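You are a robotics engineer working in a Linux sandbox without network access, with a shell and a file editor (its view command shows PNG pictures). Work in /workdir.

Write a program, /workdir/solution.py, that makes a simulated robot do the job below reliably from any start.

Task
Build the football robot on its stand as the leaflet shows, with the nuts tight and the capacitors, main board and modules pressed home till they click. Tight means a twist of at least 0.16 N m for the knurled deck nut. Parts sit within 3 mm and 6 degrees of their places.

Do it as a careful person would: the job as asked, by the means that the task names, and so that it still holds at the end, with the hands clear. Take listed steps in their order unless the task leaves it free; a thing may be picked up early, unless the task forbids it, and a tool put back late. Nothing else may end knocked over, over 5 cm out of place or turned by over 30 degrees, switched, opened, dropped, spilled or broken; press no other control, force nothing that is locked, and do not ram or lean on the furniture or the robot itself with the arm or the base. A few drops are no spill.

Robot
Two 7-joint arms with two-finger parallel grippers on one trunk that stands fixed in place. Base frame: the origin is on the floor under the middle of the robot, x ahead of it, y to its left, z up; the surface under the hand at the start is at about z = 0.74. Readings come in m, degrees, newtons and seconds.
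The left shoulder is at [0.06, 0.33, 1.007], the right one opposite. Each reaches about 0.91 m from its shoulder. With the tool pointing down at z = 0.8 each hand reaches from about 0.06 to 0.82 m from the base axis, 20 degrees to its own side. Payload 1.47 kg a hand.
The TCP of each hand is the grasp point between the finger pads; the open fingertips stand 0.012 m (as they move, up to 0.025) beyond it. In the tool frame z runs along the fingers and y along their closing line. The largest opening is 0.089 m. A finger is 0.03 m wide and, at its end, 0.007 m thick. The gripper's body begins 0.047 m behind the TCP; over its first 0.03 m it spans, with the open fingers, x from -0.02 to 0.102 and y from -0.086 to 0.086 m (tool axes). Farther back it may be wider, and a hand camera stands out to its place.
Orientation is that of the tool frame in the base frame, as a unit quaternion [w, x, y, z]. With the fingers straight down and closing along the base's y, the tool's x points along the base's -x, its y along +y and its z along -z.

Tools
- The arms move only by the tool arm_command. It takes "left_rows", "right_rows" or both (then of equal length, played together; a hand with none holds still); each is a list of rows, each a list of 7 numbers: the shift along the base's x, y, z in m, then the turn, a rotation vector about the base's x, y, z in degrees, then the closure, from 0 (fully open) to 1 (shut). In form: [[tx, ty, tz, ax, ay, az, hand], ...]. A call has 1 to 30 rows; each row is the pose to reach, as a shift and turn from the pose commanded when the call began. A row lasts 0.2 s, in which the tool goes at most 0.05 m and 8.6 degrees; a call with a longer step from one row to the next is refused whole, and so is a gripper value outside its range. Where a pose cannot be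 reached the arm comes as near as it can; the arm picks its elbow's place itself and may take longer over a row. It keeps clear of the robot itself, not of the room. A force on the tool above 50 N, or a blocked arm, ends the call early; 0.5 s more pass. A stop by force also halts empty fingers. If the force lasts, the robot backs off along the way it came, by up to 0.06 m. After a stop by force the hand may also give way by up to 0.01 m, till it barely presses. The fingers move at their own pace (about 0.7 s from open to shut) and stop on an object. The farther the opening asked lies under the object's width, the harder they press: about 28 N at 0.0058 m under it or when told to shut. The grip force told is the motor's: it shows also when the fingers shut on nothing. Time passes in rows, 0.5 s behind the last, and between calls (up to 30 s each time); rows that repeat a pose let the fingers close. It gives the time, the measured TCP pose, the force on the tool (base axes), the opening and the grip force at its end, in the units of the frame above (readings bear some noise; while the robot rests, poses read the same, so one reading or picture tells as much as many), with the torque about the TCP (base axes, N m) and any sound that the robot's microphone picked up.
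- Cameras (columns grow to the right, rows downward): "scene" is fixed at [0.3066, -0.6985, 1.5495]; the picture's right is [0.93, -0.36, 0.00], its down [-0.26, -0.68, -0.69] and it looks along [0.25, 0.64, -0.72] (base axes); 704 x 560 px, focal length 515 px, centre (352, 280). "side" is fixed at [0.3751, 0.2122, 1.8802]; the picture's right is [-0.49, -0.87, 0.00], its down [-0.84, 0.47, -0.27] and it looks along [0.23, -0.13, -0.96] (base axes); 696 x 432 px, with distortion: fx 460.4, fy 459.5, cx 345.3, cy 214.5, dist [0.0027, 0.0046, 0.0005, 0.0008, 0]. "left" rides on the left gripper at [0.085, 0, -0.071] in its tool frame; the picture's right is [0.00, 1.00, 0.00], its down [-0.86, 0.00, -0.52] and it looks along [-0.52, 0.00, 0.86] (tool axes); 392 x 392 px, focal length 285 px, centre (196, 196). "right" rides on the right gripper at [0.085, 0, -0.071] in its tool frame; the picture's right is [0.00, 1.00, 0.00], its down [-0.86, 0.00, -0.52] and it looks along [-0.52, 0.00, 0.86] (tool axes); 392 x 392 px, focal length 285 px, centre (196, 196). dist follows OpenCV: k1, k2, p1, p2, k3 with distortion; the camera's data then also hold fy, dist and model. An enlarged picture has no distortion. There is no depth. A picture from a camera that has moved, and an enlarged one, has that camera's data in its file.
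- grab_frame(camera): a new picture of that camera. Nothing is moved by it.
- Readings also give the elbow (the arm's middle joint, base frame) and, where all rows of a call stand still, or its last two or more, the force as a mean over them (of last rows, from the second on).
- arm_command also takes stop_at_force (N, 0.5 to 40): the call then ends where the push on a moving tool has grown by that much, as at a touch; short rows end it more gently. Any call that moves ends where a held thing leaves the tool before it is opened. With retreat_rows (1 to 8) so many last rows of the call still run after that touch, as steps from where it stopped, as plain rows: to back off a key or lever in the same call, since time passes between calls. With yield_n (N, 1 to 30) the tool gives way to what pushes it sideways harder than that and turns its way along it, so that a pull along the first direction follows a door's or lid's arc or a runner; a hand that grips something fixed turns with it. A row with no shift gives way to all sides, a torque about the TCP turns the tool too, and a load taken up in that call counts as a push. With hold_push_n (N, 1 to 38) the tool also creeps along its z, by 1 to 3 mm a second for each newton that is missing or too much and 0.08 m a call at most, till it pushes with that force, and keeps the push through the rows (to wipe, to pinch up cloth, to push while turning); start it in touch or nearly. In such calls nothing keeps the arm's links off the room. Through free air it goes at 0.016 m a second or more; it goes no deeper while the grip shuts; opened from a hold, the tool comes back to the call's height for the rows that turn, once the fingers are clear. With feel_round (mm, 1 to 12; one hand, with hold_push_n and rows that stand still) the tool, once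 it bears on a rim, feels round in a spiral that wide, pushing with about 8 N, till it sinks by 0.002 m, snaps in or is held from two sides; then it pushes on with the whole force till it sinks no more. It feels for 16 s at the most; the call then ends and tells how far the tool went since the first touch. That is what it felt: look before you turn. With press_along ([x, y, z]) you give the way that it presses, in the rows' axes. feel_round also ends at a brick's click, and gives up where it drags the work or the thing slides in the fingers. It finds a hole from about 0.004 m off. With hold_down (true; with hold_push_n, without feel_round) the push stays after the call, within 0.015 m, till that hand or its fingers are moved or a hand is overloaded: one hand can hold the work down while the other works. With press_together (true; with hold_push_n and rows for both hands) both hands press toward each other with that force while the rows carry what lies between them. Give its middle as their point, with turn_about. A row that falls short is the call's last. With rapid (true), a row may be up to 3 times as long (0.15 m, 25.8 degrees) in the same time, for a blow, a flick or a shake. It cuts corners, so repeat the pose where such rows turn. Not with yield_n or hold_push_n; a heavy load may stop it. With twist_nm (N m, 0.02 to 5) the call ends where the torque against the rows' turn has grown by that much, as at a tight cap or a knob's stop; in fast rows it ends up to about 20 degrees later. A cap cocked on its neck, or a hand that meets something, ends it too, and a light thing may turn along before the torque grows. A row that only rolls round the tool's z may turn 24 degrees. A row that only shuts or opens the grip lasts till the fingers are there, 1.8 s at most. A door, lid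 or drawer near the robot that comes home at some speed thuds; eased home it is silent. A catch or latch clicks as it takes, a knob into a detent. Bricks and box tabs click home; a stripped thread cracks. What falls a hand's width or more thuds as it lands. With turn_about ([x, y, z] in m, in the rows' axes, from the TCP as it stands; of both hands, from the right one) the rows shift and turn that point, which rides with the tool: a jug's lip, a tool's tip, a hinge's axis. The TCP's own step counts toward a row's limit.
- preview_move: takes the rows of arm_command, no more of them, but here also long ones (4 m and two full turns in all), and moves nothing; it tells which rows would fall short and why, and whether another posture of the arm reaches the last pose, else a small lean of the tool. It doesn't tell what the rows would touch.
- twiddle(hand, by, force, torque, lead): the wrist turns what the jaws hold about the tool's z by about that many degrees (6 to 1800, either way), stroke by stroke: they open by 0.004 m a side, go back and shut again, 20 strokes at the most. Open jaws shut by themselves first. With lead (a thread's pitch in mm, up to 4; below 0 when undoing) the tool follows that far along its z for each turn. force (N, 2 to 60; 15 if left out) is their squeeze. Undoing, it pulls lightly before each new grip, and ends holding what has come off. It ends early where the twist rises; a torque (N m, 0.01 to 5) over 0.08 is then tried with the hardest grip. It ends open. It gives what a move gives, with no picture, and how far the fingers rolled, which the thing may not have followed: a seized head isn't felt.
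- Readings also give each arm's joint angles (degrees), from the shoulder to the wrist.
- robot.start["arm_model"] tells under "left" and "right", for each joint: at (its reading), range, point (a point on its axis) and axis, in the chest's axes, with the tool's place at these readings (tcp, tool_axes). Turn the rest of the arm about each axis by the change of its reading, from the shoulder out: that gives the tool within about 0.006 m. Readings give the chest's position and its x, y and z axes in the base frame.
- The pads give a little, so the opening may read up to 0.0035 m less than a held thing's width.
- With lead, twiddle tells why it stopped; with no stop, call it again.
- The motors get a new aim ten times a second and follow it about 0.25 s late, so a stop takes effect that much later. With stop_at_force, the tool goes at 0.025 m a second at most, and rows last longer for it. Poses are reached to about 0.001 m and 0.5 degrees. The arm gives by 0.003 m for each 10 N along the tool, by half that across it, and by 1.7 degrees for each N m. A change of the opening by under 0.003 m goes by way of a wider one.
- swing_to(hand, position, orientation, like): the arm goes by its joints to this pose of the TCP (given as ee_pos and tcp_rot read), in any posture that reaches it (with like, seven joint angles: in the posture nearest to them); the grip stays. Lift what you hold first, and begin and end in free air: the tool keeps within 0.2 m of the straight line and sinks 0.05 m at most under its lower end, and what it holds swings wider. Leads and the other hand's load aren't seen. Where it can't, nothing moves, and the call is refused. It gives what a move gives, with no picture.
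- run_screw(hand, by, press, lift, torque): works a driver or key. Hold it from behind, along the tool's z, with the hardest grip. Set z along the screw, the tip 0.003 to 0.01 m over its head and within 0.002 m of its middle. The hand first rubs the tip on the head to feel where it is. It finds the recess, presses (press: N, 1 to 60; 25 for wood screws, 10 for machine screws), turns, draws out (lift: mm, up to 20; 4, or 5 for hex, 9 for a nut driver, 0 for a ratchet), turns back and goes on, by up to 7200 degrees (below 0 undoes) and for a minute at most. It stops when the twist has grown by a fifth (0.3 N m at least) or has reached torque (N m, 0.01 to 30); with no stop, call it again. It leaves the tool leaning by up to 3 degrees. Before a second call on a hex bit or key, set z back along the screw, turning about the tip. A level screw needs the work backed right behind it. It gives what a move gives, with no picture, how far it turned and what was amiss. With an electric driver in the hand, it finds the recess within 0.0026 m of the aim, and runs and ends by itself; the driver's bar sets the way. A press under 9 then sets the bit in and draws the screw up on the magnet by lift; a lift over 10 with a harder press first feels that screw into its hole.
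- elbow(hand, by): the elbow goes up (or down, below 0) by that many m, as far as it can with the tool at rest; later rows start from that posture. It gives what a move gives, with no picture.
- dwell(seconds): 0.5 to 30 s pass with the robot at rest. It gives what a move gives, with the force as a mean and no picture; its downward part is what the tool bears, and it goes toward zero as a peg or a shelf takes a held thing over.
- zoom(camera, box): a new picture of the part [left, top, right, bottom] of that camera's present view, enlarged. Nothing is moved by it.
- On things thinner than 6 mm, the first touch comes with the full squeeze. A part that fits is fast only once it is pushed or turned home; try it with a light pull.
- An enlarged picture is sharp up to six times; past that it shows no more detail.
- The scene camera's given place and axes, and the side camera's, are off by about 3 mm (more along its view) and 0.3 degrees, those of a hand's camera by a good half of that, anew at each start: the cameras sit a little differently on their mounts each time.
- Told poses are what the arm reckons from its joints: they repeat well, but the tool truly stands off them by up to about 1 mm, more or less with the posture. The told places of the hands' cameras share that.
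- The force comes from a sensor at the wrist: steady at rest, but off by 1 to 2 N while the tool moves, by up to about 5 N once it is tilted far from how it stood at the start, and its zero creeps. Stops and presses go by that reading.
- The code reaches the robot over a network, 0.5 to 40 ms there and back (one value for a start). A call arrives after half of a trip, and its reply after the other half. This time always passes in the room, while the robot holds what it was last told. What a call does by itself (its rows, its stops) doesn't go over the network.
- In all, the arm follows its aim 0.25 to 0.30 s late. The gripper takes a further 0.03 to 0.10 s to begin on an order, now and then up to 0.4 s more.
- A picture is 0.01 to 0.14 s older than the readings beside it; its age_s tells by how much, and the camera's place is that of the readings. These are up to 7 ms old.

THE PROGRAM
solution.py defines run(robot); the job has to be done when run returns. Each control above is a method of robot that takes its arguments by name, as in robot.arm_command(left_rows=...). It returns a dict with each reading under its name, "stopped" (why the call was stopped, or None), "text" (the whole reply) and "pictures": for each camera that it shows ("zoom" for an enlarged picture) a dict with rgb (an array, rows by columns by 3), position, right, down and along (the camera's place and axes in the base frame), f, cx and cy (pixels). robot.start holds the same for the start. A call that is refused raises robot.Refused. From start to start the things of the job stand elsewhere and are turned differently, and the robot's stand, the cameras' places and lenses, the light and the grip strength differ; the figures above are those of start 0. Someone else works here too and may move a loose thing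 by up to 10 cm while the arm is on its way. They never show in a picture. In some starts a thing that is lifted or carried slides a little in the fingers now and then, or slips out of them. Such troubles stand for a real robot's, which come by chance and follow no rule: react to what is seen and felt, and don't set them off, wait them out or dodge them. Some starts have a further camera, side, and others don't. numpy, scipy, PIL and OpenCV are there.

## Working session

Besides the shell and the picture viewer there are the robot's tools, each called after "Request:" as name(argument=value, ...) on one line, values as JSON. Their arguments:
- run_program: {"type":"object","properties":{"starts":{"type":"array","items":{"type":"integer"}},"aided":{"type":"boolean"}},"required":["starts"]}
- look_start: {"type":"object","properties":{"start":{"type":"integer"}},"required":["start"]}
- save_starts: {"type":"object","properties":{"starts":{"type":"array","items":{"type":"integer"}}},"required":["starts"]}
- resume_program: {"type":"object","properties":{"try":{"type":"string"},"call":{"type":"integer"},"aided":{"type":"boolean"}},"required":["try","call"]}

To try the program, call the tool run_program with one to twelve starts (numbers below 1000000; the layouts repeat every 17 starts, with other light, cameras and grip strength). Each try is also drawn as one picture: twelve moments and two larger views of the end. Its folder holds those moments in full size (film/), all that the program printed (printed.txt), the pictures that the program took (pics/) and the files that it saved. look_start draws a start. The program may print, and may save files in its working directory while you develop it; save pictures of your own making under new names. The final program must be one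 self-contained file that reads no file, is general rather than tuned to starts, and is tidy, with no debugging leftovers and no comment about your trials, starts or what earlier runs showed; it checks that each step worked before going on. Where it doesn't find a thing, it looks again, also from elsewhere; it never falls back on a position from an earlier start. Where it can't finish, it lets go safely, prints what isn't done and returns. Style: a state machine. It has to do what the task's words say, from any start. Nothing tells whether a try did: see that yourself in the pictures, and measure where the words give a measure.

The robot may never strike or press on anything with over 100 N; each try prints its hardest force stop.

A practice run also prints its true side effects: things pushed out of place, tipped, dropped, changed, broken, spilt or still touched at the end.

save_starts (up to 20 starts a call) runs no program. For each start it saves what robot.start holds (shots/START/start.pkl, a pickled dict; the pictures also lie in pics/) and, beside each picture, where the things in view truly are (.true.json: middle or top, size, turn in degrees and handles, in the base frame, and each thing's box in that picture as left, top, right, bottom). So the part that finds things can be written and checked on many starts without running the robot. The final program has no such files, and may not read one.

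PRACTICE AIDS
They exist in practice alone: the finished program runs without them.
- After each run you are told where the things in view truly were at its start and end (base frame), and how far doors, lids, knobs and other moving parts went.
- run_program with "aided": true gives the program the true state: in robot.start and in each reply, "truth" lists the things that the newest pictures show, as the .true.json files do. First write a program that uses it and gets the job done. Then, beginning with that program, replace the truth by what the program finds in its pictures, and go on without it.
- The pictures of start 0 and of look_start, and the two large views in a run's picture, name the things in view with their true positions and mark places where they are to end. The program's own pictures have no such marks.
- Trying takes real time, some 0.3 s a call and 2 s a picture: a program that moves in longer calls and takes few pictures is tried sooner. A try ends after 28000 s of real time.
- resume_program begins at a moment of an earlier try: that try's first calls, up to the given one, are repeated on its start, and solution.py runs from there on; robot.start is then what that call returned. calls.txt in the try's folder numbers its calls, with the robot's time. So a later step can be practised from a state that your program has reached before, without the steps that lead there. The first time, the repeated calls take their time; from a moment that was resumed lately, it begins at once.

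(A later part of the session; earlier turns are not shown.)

```bash
cd /workdir; ls; wc -l src/*; cat src/40_hands.py
```

```text
__pycache__
dev
pics
runs
shots
solution.py
src
start0
   249 src/10_geometry.py
    70 src/15_paints.py
   122 src/20_models.py
   369 src/30_vision.py
   228 src/35_finding.py
   234 src/40_hands.py
   290 src/50_planning.py
   510 src/60_job.py
  2072 total
# ---------------------------------------------------------------- the arms

DOWN = turn(Y, 180)
ARM_SPAN, WRIST_LENGTH, WRIST_OFFSET = 630.0, 246.8, 76.0
WINDING = 150.0
STROKE, THREAD = 168.0, 1.0     # degrees that a nut is turned from one grip, and its pitch


class Trouble(Exception):
    """A step did not work out."""


class OutOfReach(Trouble):
    """An arm did not get to where it was sent."""


def tool_pose(at, yaw, pitch=0.0):
    """At yaw 0 the camera is on the robot's side; pitch swings the fingers toward the camera's side."""
    return pose(at) @ turn(Z, yaw) @ turn(Y, pitch) @ DOWN


def lean_of(T):
    return rotvec(swing(-Z, T[:3, 2]))


class Hand:
    """One arm with its gripper and camera."""

    def __init__(self, robot, name):
        self.robot, self.name, self.side = robot, name, 1 if name == "left" else -1
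        model = robot.start["arm_model"][name]
        self.shoulder = 1000 * (np.array(robot.start["chest position"])
                                + np.array(model["point"][0]) @ np.array(robot.start["chest axes"]))
        self.rest = tool_pose((350, 500 * self.side, 1080), 160 * self.side)
        self.camera, self.closure, self.heard = HAND_CAMERA, 0.0, []
        self.read(robot.start)
        self.aim = self.pose

    def read(self, reply):
        def value(key):
            return np.array(reply[f"{self.name}_{key}"], float)

        w, *xyz = value("tcp_rot")
        self.pose = pose(1000 * value("ee_pos"), Rotation.from_quat([*xyz, w]).as_matrix())
        self.opening, self.joints = 1000 * float(value("opening")), value("joint angles")
        self.force = value("mean force" if f"{self.name}_mean force" in reply else "wrist_force")
        self.elbow, self.torque = 1000 * value("elbow"), value("wrist_torque")
        self.stopped, self.text = reply["stopped"], reply["text"]
        self.heard += [line for line in self.text.splitlines() if line.startswith("heard")]

    @property
    def clicked(self):
        return any("snap" in sound or "click" in sound for sound in self.heard)

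    # -- what the arm can reach

    def winding(self, T):
        """About the angle of the last joint at this pose."""
        yaw = heading((inv(turn(lean_of(T))) @ T @ DOWN)[:3, 0])
        return (yaw - heading(T[:3, 3] - self.shoulder) - 172 * self.side + 180) % 360 - 180

    def stretch(self, T):
        """From 0 for an easy place and lean to above 1 for one that is out of reach."""
        flange = T[:3, 3] - WRIST_LENGTH * T[:3, 2] - self.shoulder
        along = flange @ T[:3, 2]
        span = np.hypot(along, np.linalg.norm(flange - along * T[:3, 2]) - WRIST_OFFSET)
        inward = -angle(T[:3, 2], -Z) * np.cos(np.radians(heading(T[:3, 2]) - heading(flange)))
        return max((span - 430) / (ARM_SPAN - 430), (270 - span) / 100, inward / 45, 0)

    def strain(self, T):
        """The stretch, or likewise how near the wrist is to the end of its turn."""
        return max(self.stretch(T), (abs(self.winding(T)) - 90) / (WINDING - 90))

    def leaned(self, T, degrees, pivot):
        """The pose turned about a point so that the fingers point farther away from the shoulder."""
        return pose(pivot) @ turn(unit(np.cross(pivot - self.shoulder, Z)), degrees) @ pose(-pivot) @ T

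    def eased(self, T):
        """The pose with just so much lean that it is in easy reach."""
        return min((self.leaned(T, degrees, T[:3, 3]) for degrees in range(0, 46, 2)), key=lambda S: max(self.stretch(S), 0.9))

    def route(self, goals, length=42.0, degrees=7.5):
        """Poses from here through the goals in steps of that size, the wrist turning the way that is free."""
        poses, here = [], self.pose
        wound = self.winding(here)
        wound += 360 * round((self.side * self.joints[6] - wound) / 360)
        for goal in goals:
            wound_goal = self.winding(goal)
            if apart(goal, here)[1] < 20 and abs(wound_goal - wound) > 270:
                wound_goal += 360 * np.sign(wound - wound_goal)
            ends = np.array([[*T[:3, 3], *lean_of(T), w] for T, w in ((here, wound), (goal, wound_goal))])
            knots = np.linspace(ends[0], ends[1], 41)
            yaws = np.unwrap([k[6] + heading(k[:3] - self.shoulder) + 172 * self.side for k in knots], period=360)
            knots[:, 6] = yaws
            steps = np.diff(knots, axis=0)
            cost = np.maximum(np.linalg.norm(steps[:, :3], axis=1) / length,
                              (np.linalg.norm(steps[:, 3:6], axis=1) + np.abs(steps[:, 6])) / degrees)
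            cost = np.r_[0, np.cumsum(cost + 1e-9)]
            count = int(cost[-1] + 0.999)
            for at in np.r_[(np.arange(count) + 0.5) / count if count > 1 else [], 1] * cost[-1]:
                k = np.array([np.interp(at, cost, column) for column in knots.T])
                poses.append(pose(k[:3]) @ turn(k[3:6]) @ turn(Z, k[6]) @ DOWN)
            poses[-1], here, wound = goal, goal, wound_goal
        return poses

    def rows(self, poses):
        steps = [offset(T, self.aim) for T in poses]
        return {f"{self.name}_rows": [[*map(float, s[:3] / 1000), *map(float, s[3:]), self.closure] for s in steps]}

    # -- moving

    def play(self, poses, **options):
        """Run through poses, as far as the arm reaches; true if nothing stopped the hand."""
        distance, degrees = apart(self.aim, self.pose)
        if not 2 < distance < 20 or degrees > 4:
            self.aim = self.pose
        for batch in (poses[k:k + 30] for k in range(0, len(poses), 30)):
            self.read(self.robot.arm_command(**self.rows(batch), **options))
            yielded = self.stopped or "hold_push_n" in options or "commanded pose" in self.text or "short by" in self.text
            self.aim = self.pose if yielded else batch[-1]
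            distance, degrees = apart(self.aim, batch[-1])
            if self.stopped or distance > 7 or degrees > 1:
                break
        return not self.stopped

    def go(self, *goals, pace=1.0):
        """Move through free air."""
        if not self.play(self.route(goals, 42 * pace, 7.5 * pace) + [goals[-1]]):
            raise Trouble(self.stopped)
        self.check_at(goals[-1])

    def check_at(self, goal):
        distance, degrees = apart(self.pose, goal)
        if distance > 12 or degrees > 4:
            raise OutOfReach(f"the {self.name} hand fell short by {distance:.0f} mm and {degrees:.0f} degrees")

    def feel_to(self, *goals, force, stride=5.0):
        """Move slowly till the push grows by that force; true if the hand arrived without."""
        arrived = self.play(self.route(goals, stride, 3), stop_at_force=force)
        if arrived:
            self.check_at(goals[-1])
        return arrived

    def settle(self, goal):
        for _ in range(3):
            distance, degrees = apart(self.pose, goal)
            if distance < 0.35 and degrees < 0.55:
                break
            self.aim = self.pose
            self.play(self.route([goal], 10, 4) + [goal])

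    def open_to(self, opening):
        self.closure = float(np.clip(1 - opening / FULL_OPENING, 0, 1))
        self.play([self.pose])

    def raise_elbow(self):
        """Bring the elbow back up where it has wandered to one side."""
        line = apply(self.pose, -WRIST_LENGTH * Z) - self.shoulder
        if angle(np.cross(line, self.elbow - self.shoulder), np.cross(line, Z)) > 30:
            with contextlib.suppress(self.robot.Refused):
                self.read(self.robot.elbow(hand=self.name, by=0.2))
                self.aim = self.pose

    @property
    def tangle(self):
        """How far the joints of the shoulder are turned from their middles."""
        return np.abs(self.joints[[0, 2]]).max()

    def swing_to_rest(self):
        """Go by the joints to the resting place, into a posture that leaves them all room to turn."""
        x, y, z, w = Rotation.from_matrix(self.rest[:3, :3]).as_quat()
        self.read(self.robot.swing_to(hand=self.name, position=list(self.rest[:3, 3] / 1000), orientation=[w, x, y, z],
                                      like=[-20, -30, -10, 125, 0, 88, -45]))
        self.aim = self.pose

    def stroke(self, middle, opening, twist):
        """Grip a nut anew and turn it on about that pose till the twist rises by so much; returns how far the fingers turned."""
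        def rolls(degrees, lead):
            return [self.pose @ turn(Z, a) @ shift(z=lead * a / 360) for a in np.linspace(0, degrees, 2 + int(abs(degrees) / 23))[1:]]

        self.open_to(opening)
        self.play(rolls(self.winding(self.pose) - STROKE / 2, 0) + [middle @ turn(Z, self.winding(middle) - STROKE / 2)] * 2)
        self.open_to(0)
        self.play(rolls(STROKE, THREAD), twist_nm=twist)
        return STROKE / 2 - self.winding(self.pose)

    def unscrew(self):
        for _ in range(6):
            self.read(self.robot.twiddle(hand=self.name, by=-1800, lead=-THREAD, force=30, torque=0.5))
            self.aim = self.pose
            if "come off" in str(self.stopped):
                break
        self.open_to(0)

    # -- seeing

    def picture(self, box=None):
        if box is None:
            data = self.robot.grab_frame(camera=self.name)["pictures"][self.name]
        else:
            data = self.robot.zoom(camera=self.name, box=[int(round(edge)) for edge in box])["pictures"]["zoom"]
        told = Rotation.from_matrix(np.array([data["right"], data["down"], data["along"]]).T).as_matrix()
        tool = pose(self.pose[:3, 3], told @ HAND_CAMERA[:3, :3].T)
        blockers = [(fingers(round(self.opening)), tool), (PALM_FRONT, tool)]
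        return Picture(data["rgb"], data["f"], (data["cx"], data["cy"]), tool @ self.camera, blockers)

    def tool_in(self, picture):
        return picture.pose @ inv(self.camera)

    def calibrate(self):
        """Find from the look of the fingers how the camera sits on the hand; true if they showed well."""
        picture = self.picture()
        tool, picture.blockers = self.tool_in(picture), ()
        fits = [refine(pads(self.opening), pose(along * picture.pose[:3, 2]) @ tool, [picture], (2, 2, 2, 0.01, 0.01, 0.01))
                for along in (-4, -2, 0, 2, 4)]
        seen, borne = max(fits, key=lambda fit: fit[1])
        self.camera = inv(seen) @ picture.pose if borne > 0.42 else self.camera
        return borne > 0.42

    def close_up(self, points, margin=12.0):
        """An enlarged picture of these points."""
        local = apply(inv(self.pose @ HAND_CAMERA), points)
        pixels = CAMERA_SIZE / 2 + CAMERA_FOCUS * local[:, :2] / np.maximum(local[:, 2:], 20)
        lo, hi = np.clip([pixels.min(0), pixels.max(0)], 0, CAMERA_SIZE)
        half = np.clip((hi - lo).max() / 2 + margin * CAMERA_FOCUS / np.median(local[:, 2]), 40, CAMERA_SIZE / 2)
        middle = np.clip((lo + hi) / 2, half, CAMERA_SIZE - half).round()
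        return self.picture([*(middle - int(half)), *(middle + int(half))])


def viewing(point, yaw, pitch, distance, above_axis=10.0):
    """The tool pose from which the camera sees a point that far off, so many degrees away from the fingers."""
    camera = tool_pose((0, 0, 0), yaw, pitch) @ HAND_CAMERA
    sight = camera[:3, :3] @ turn(X, above_axis)[:3, 2]
    return tool_pose(point - distance * sight - camera[:3, 3], yaw, pitch)
```

```bash
cd /workdir; cat src/50_planning.py
```

```text
# ---------------------------------------------------------------- the leaflet's steps and the grips for them

@dataclasses.dataclass(frozen=True, eq=False)
class Step:
    name: str
    host: str               # the part that it is fitted to
    seat: np.ndarray        # in the host's frame
    entry: float            # how high over its seat the part begins to engage
    rise: float             # how high over its seat it is free of all the rest
    ways: int = 1           # in how many turned ways it fits
    finish: str = "rest"    # or "click", or "screw"

    def __str__(self):
        return {"rest": "fit the {}", "click": "press the {} home", "screw": "screw the {} tight"}[self.finish].format(self.name)


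STEPS = [Step("solenoid", "chassis", shift(0, -17), 7, 85), Step("dribbler", "chassis", shift(0, -60), 8, 85, 2),
         *[Step("drive", "chassis", T, 8, 85) for T in WHEELS],
         *[Step("capacitor", "chassis", shift(x, 2), 8, 85, 24, "click") for x in (34, -34)],
         *[Step("sleeve", "chassis", shift(*post), POST_HEIGHT, 85, 24) for post in POSTS],
         Step("deck", "chassis", shift(z=DECK_LEVEL), 15, 30),
         *[Step("nut", "deck", shift(*post, DECK_THICK), 12.5, 28, 24, "screw") for post in POSTS],
         Step("board", "deck", shift(0, -28, DECK_THICK), 10.5, 28, 1, "click"),
         Step("gyro", "board", shift(33, 0, 13.9), 5.6, 30, 2, "click"),
         Step("radio", "board", shift(-33, 0, 13.9), 5.6, 30, 2, "click"),
         Step("battery", "deck", shift(0, 68.5, -DECK_LEVEL), DECK_TOP, 85)]


@dataclasses.dataclass(frozen=True, eq=False)
class Grip:
    tool: np.ndarray        # the tool's pose in the part's frame
    width: float
    flaw: float = 0.0       # how much worse it is than a deep and square one
    final: bool = False     # whether the part can be fitted from it


ALONG_X, ALONG_Y, ALL_ROUND = (90, 270), (0, 180), range(0, 360, 15)
SQUARE, SLIGHT, STEEP, ANY_PITCH = (0,), (-12, 0, 12), range(-60, 61, 12), range(-180, 180, 12)


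def grips(centre, width, bite, yaws, pitches=ANY_PITCH, final=False, aside=0):
    """Grips round a point of a part; the fingertips reach beyond that point by the bite."""
    return [Grip(tool_pose(centre, yaw, pitch) @ shift(x, 0, bite - tip_depth(width)), width,
                 final * abs(pitch) / 25 + max(2 - bite, 0) / 12 + aside / 25, final)
            for yaw in yaws for pitch in pitches for x in {aside, -aside}]


def pinch(points, normals, x, depth):
    """Where pads that are set so meet a surface, given in the tool's axes: both sides, and the stretch that they share."""
    between = (np.abs(points[:, 0] - x) < 15) & (points[:, 2] < depth)
    on_pads = between & (np.abs(points[:, 0] - x) < 13) & (np.abs(points[:, 2] - depth + 16) < 15)
    sides = points[between, 1].min(initial=99), points[between, 1].max(initial=-99)
    spots = [points[on_pads & (np.abs(points[:, 1] - y) < 0.5) & (way * normals[:, 1] > 0.97)] for y, way in zip(sides, (-1, 1))]
    lo, hi = (np.max([spot.min(0, initial=999) for spot in spots], 0), np.min([spot.max(0, initial=-999) for spot in spots], 0))
    return sides, lo[[0, 2]], hi[[0, 2]]


def makeshift_grips(shape, part):
    """Grips between any two opposite faces or flanks of a part that lies as no usual grip suits it."""
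    found, skin = [], shape.skin[0]
    for axis in [Z, *(turn(Z, a)[:3, 1] for a in range(0, 180, 18 if shape.round else 90))]:
        down = -part[2, :3] + axis * (part[2, :3] @ axis)
        for pitch in STEEP if np.linalg.norm(down) > 0.91 else ():
            frame = pose(rot=np.array([np.cross(axis, unit(down)), axis, unit(down)]).T) @ turn(Y, pitch)
            points, normals, middle = (rows @ frame[:3, :3] for rows in (skin[:, :3], skin[:, 3:6], shape.middle))
            top = points[:, 2].min()
            for x, depth in itertools.product(spread(points[:, 0].min() - 10, points[:, 0].max() + 10, 8),
                                              top + np.array([4, 6, 8, 10, 13, 17, 23, 30])):
                (left, right), lo, hi = pinch(points, normals, x, depth)
                if (hi > lo - 1).all() and np.linalg.norm(hi - lo) > 4 and 8 < right - left < FULL_OPENING - 8:
                    flaw = np.linalg.norm((lo + hi) / 2 - middle[[0, 2]]) / 30 + 4 / np.linalg.norm(hi - lo) + 1 / (depth - lo[1])
                    tool = frame @ shift(x, (left + right) / 2, depth - tip_depth(right - left))
                    found += [Grip(tool @ turn(Z, spin), right - left, flaw) for spin in (0, 180)]
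    return found


def module_grips(wide, deep):
    return [grip for width, yaws in ((wide, ALONG_X), (deep, ALONG_Y)) for grip in
            grips((0, 0, 10), width, 5, yaws, SQUARE, True) + grips((0, 0, 10), width, 2, yaws) + grips((0, 0, 10), width, -3, yaws)]


GRIPS = {
    "solenoid": grips((0, 0, 15), 26, 5, ALONG_X, SQUARE, True) + grips((0, 0, 15), 26, 5, ALONG_X, STEEP)
    + grips((0, -10, 14), 70, 1, ALONG_Y),
    "dribbler": grips((0, 0, 48), 16, 9, ALONG_Y, SLIGHT, True) + grips((0, 0, 48), 16, 9, ALONG_Y, STEEP)
    + grips((0, 0, 42), 76, 5, ALONG_X) + grips((0, 0, 34), 76, -6, ALONG_X),
    "drive": grips((10.3, 0, 38), 36.4, 10, ALONG_X, SLIGHT, True) + grips((10.3, 0, 38), 36.4, 10, ALONG_X)
    + grips((10.3, 0, 32), 36.4, 2, ALONG_X) + grips((24.1, 0, 21.2), 56.6, 7, ALONG_Y),
    "capacitor": grips((0, 0, 45), 22, 4, ALL_ROUND, SQUARE, True) + grips((0, 0, 34), 22, 5, ALL_ROUND, STEEP)
    + grips((0, 0, 30), 22, 5, ALONG_Y) + grips((0, 0, 36), 22, 6, ALONG_Y, aside=8),
    "sleeve": grips((0, 0, 50), 12.9, 8, ALL_ROUND, SLIGHT, True) + grips((0, 0, 46), 12.9, 4, ALL_ROUND, STEEP)
    + grips((0, 0, 29), 12.9, 4, ALONG_Y) + grips((0, 0, 46), 12.9, 3, ALONG_Y, aside=11),
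    "deck": grips((0, -27.85, 8), 13.9, 4.3, ALONG_Y, SQUARE, True) + grips((0, -27.85, 9.5), 13.9, 1.5, ALONG_Y, (-15, 15)),
    "nut": grips((0, 0, 9), 22.6, 5, ALL_ROUND, SQUARE, True) + grips((0, 0, 9), 22.6, 2, ALL_ROUND, range(-24, 25, 12))
    + [grip for aside in (0, 6, 11) for grip in grips((0, 0, 9.2), 22.6, 1.5, ALONG_Y, aside=aside)],
    "board": grips((0, 0, 23), 22.1, 5, ALONG_X + ALONG_Y, SQUARE, True)
    + grips((0, 0, 25), 22.1, 2, ALONG_Y, range(-24, 25, 12)) + grips((0, 0, 13), 56, 1, ALONG_Y),
    "gyro": module_grips(22.8, 22.8),
    "radio": module_grips(19.8, 25.8),
    "battery": grips((0, 0, 84), 18.4, 10, ALONG_Y, SLIGHT, True) + grips((0, 0, 86), 34.8, 8, ALONG_X, range(-36, 37, 12), True)
    + grips((0, 0, 62), 18.4, 6, ALONG_Y) + grips((0, 0, 62), 34.8, 3, ALONG_X) + grips((0, 0, 62), 34.8, -5, ALONG_X),
}
STANDING = {"drive": turn(Y, -13)}
HOVER, LIFT = 70.0, 45.0
ROUNDABOUT = 9.0    # the cost of having to put a part down once more


def lowest(shape, T):
    return apply(T, shape.corners)[:, 2].min()


def hand_gap(tool, opening, others):
    """About how near the fingers and the palm come to other things or to the table."""
    return min(min(gap(shape, tool, others), lowest(shape, tool) - TABLE + 0.7) for shape in (fingers(round(opening)), PALM))


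def handy(tool):
    """Whether the tool points down steeply enough, with both fingers about equally high."""
    return angle(tool[:3, 2], -Z) < 66 and abs(tool[2, 1]) < 0.42


def cheapest(ways):
    return sorted((way for way in ways if way[0] < np.inf), key=lambda way: way[0])


@dataclasses.dataclass
class Plan:
    hand: Hand
    grip: Grip
    opening: float          # of the fingers on their way to the part
    goal: np.ndarray        # the part's pose when it is let go
    final: bool


class Planner:
    """Finds a grip that takes a part to its seat, or else to a place where it can be gripped anew."""

    def __init__(self, scene, hands, thing, step, shunned):
        self.scene, self.hands, self.thing, self.step, self.shunned = scene, hands, thing, step, shunned
        self.shape, self.grips, self.others = thing.kind.shape, GRIPS[step.name], scene.bodies(thing)
        self.standing, self.rooms = STANDING.get(step.name, np.eye(4)), {}

    def room(self, tool, width, part, play):
        """The best opening for coming to a part or leaving it, and the room that the hand then has."""
        key = (tool.round(1) + 0).tobytes(), width, play
        if key not in self.rooms:
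            best = width, min(hand_gap(tool, width, self.others), gap(PALM, tool, [(self.shape, part)]))
            options = []
            for opening in (min(width + extra, FULL_OPENING) for extra in play if best[1] > 0.8):
                room = min(hand_gap(tool @ shift(z=-back), opening, self.others) for back in (0, 20, 45, 80))
                options.append((min(room, best[1] + 2, 0.5 * (opening - width) + 3 * (len(play) == 1)), opening))
                if room > 0.5 * (opening - width):
                    break
            self.rooms[key] = max(options)[::-1] if options else best
        return self.rooms[key]

    def effort(self, hand, part, grip, rise=LIFT):
        """How hard it is to reach a grip, and to lift the part from there; inf if that cannot be done."""
        tool = part @ grip.tool
        strain = max(hand.strain(tool), hand.stretch(shift(z=rise) @ tool), hand.stretch(tool @ shift(z=-HOVER)))
        failures = sum(max(1 - apart(tool, T)[1] / 50, 0) for other, T in self.shunned
                       if other is hand and apart(tool, T)[0] < 30)
        across = max(-hand.side * tool[1, 3] - 120, 0) / 200
        return strain ** 3 + (angle(tool[:3, 2], -Z) / 50) ** 2 + across + 0.6 * failures if strain < 1 else np.inf

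    def cramp(self, part, grip, play=(16, 10, 6)):
        room = self.room(part @ grip.tool, grip.width, part, play)[1]
        return 1.5 * max(1 - room / 5, 0) ** 2 if room > 0.8 else np.inf

    def picks(self, part, grips, count=10):
        """Cost, hand and grip of the best ways to take up a part; grips tells a further cost for each."""
        ways, found = [], []
        for grip, cost in grips.items():
            tool = part @ grip.tool
            if handy(tool) and lowest(fingers(round(grip.width)), tool) > TABLE:
                cost += grip.flaw + abs(tool[2, 1])
                ways += [(cost + self.effort(hand, part, grip), hand, grip) for hand in self.hands]
        for cost, hand, grip in cheapest(ways):
            if len(found) < count or cost < found[count - 1][0]:
                found = cheapest(found + [(cost + self.cramp(part, grip), hand, grip)])
        return found[:count]

    def fittings(self):
        """For each hand and final grip, the cost of the best way to hold the part at its seat, and that seat."""
        seat, table, efforts = self.scene.all(self.step.host)[0].pose @ self.step.seat, {}, {}
        for hand, grip in itertools.product(self.hands, (grip for grip in self.grips if grip.final)):
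            ways = []
            for part in (seat @ turn(Z, 360 * k / self.step.ways) for k in range(self.step.ways)):
                key = hand, ((part @ grip.tool).round(1) + 0).tobytes()
                if key not in efforts:
                    cost = self.effort(hand, part, grip, self.step.rise)
                    efforts[key] = cost + self.cramp(part, grip, (5,)) if cost < np.inf else cost
                ways.append((efforts[key], part))
            for way in cheapest(ways)[:1]:
                table[hand, grip] = way
        return table

    def to_seat(self, part):
        """Cost, hand and grip of the ways that take a part straight to its seat."""
        return cheapest((cost + self.fittings[hand, grip][0], hand, grip)
                        for cost, hand, grip in self.picks(part, {grip: 0 for _, grip in self.fittings}, 40)
                        if (hand, grip) in self.fittings)

    def seating_cost(self, part):
        return min((cost for cost, _, _ in self.to_seat(part)), default=ROUNDABOUT)

    def standing_cost(self, part):
        """The cost of taking a part up so that it can be stood on the table."""
        return min((cost for cost, _, _ in self.picks(part, self.standing_grips, 1)), default=np.inf)

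    def standing_grips(self):
        return {grip: 0 for grip in self.grips if self.lowered(self.standing, grip)[1] < 5}

    def free_places(self):
        """Some places on either side of the stand with room round them, near the part if possible."""
        stand, here = self.scene.all("chassis")[0].pose[:3, 3], self.thing.middle
        grid = np.array([[x, y, TABLE + 8] for x in np.arange(self.scene.table[0] + 40 + self.shape.radius, 720, 25)
                         for y in np.arange(-500, 501, 25)])
        room = np.min([cKDTree(apply(T, shape.cloud)[:, :2]).query(grid[:, :2])[0] for shape, T in self.others], 0) - self.shape.radius
        cost = (np.maximum(70 - room, 0) / 35) ** 2 + np.abs(grid[:, 0] - 500) / 300 \
            + np.abs(grid[:, 1] - stand[1]) / 700 + np.linalg.norm(grid - here, axis=1) / 500
        places = []
        for k in np.argsort(cost):
            same_side = [place for _, place in places if (place[1] > stand[1]) == (grid[k, 1] > stand[1])]
            if room[k] > 12 and len(same_side) < 4 and all(np.linalg.norm(grid[k] - place) > 110 for place in same_side):
                places.append((cost[k], grid[k]))
        return places

    def lowered(self, attitude, grip):
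        """The part in this attitude as near the table as it and the hand can come, and how far it then has to fall."""
        part = shift(z=TABLE - lowest(self.shape, attitude)) @ attitude
        tool = part @ grip.tool
        if not handy(tool) or abs(tool[2, 1]) > 0.3:
            return part, np.inf
        fall = max(TABLE + 1 - min(lowest(shape, tool) for shape in (fingers(round(grip.width)), PALM)), 0)
        return shift(z=fall) @ part, fall

    @staticmethod
    def righted(grip):
        """The most nearly upright attitude that a part can be given in this grip."""
        return max((tool_pose((0, 0, 0), 0, pitch) @ inv(grip.tool) for pitch in STEEP), key=lambda T: T[2, 2])

    def by_way_of(self, picks, attitude, onward):
        """Ways to put the part down from one of the picks, in the attitude for its grip; onward tells the cost from there."""
        ways, checked, after = [], [], {}
        for pick, hand, grip in picks:
            low, fall = self.lowered(attitude(grip), grip)
            for (cost, place), yaw in itertools.product(self.free_places, range(0, 360, 20)):
                goal = shift(*place[:2]) @ turn(Z, yaw) @ shift(*-apply(low, self.shape.middle)[:2]) @ low
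                ways.append((cost + pick + self.effort(hand, goal, grip), hand, grip, goal, shift(z=-fall) @ goal))
        for cost, hand, grip, goal, rest in cheapest(ways):
            if (len(checked) >= 6 and cost > checked[0][0]) or sum(cost < ROUNDABOUT for cost in after.values()) > 25:
                break
            cost, key = cost + self.cramp(goal, grip, (10,)), rest.round(1).tobytes()
            if cost < np.inf:
                if key not in after:
                    after[key] = onward(rest) if onward else 0
                checked = cheapest(checked + [(cost + 0.5 * after[key], hand, grip, goal)])
        return checked

    def plan(self):
        """The best plan for the part as it lies: to its seat, stood up, moved as it is, or at least turned more upright."""
        part = self.thing.pose

        def plan(hand, grip, goal, final):
            return Plan(hand, grip, self.room(part @ grip.tool, grip.width, part, (16, 10, 6))[0], goal, final)

        for _, hand, grip in self.to_seat(part):
            return plan(hand, grip, self.fittings[hand, grip][1], True)
        for makeshift in (False, True):
            choice = makeshift_grips(self.shape, part) if makeshift else self.grips
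            choice = [grip for _, _, grip in self.picks(part, dict.fromkeys(choice, 0), 150)] if makeshift else choice
            for attitude, onward, most in ((lambda grip: self.standing, self.seating_cost, 5),
                                           (lambda grip: pose(rot=part[:3, :3]), self.standing_cost, 2), (self.righted, None, 30)):
                falls = {grip: self.lowered(attitude(grip), grip)[1] for grip in choice if handy(part @ grip.tool)}
                grips = {grip: fall / (most + 2) + angle(attitude(grip)[:3, 2], Z) / 15 for grip, fall in falls.items() if fall < most}
                for _, hand, grip, goal in self.by_way_of(self.picks(part, grips), attitude, onward):
                    return plan(hand, grip, goal, False)
        return None

    def put_down(self, hand, grip):
        """A plan for freeing the hand of the part that it holds in this grip, if there is any."""
        for attitude, onward in ((lambda grip: self.standing, self.seating_cost), (self.righted, None)):
            if self.lowered(attitude(grip), grip)[1] < 30:
                for _, _, _, goal in self.by_way_of([(0, hand, grip)], attitude, onward):
                    return Plan(hand, grip, grip.width, goal, False)
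        return None
```

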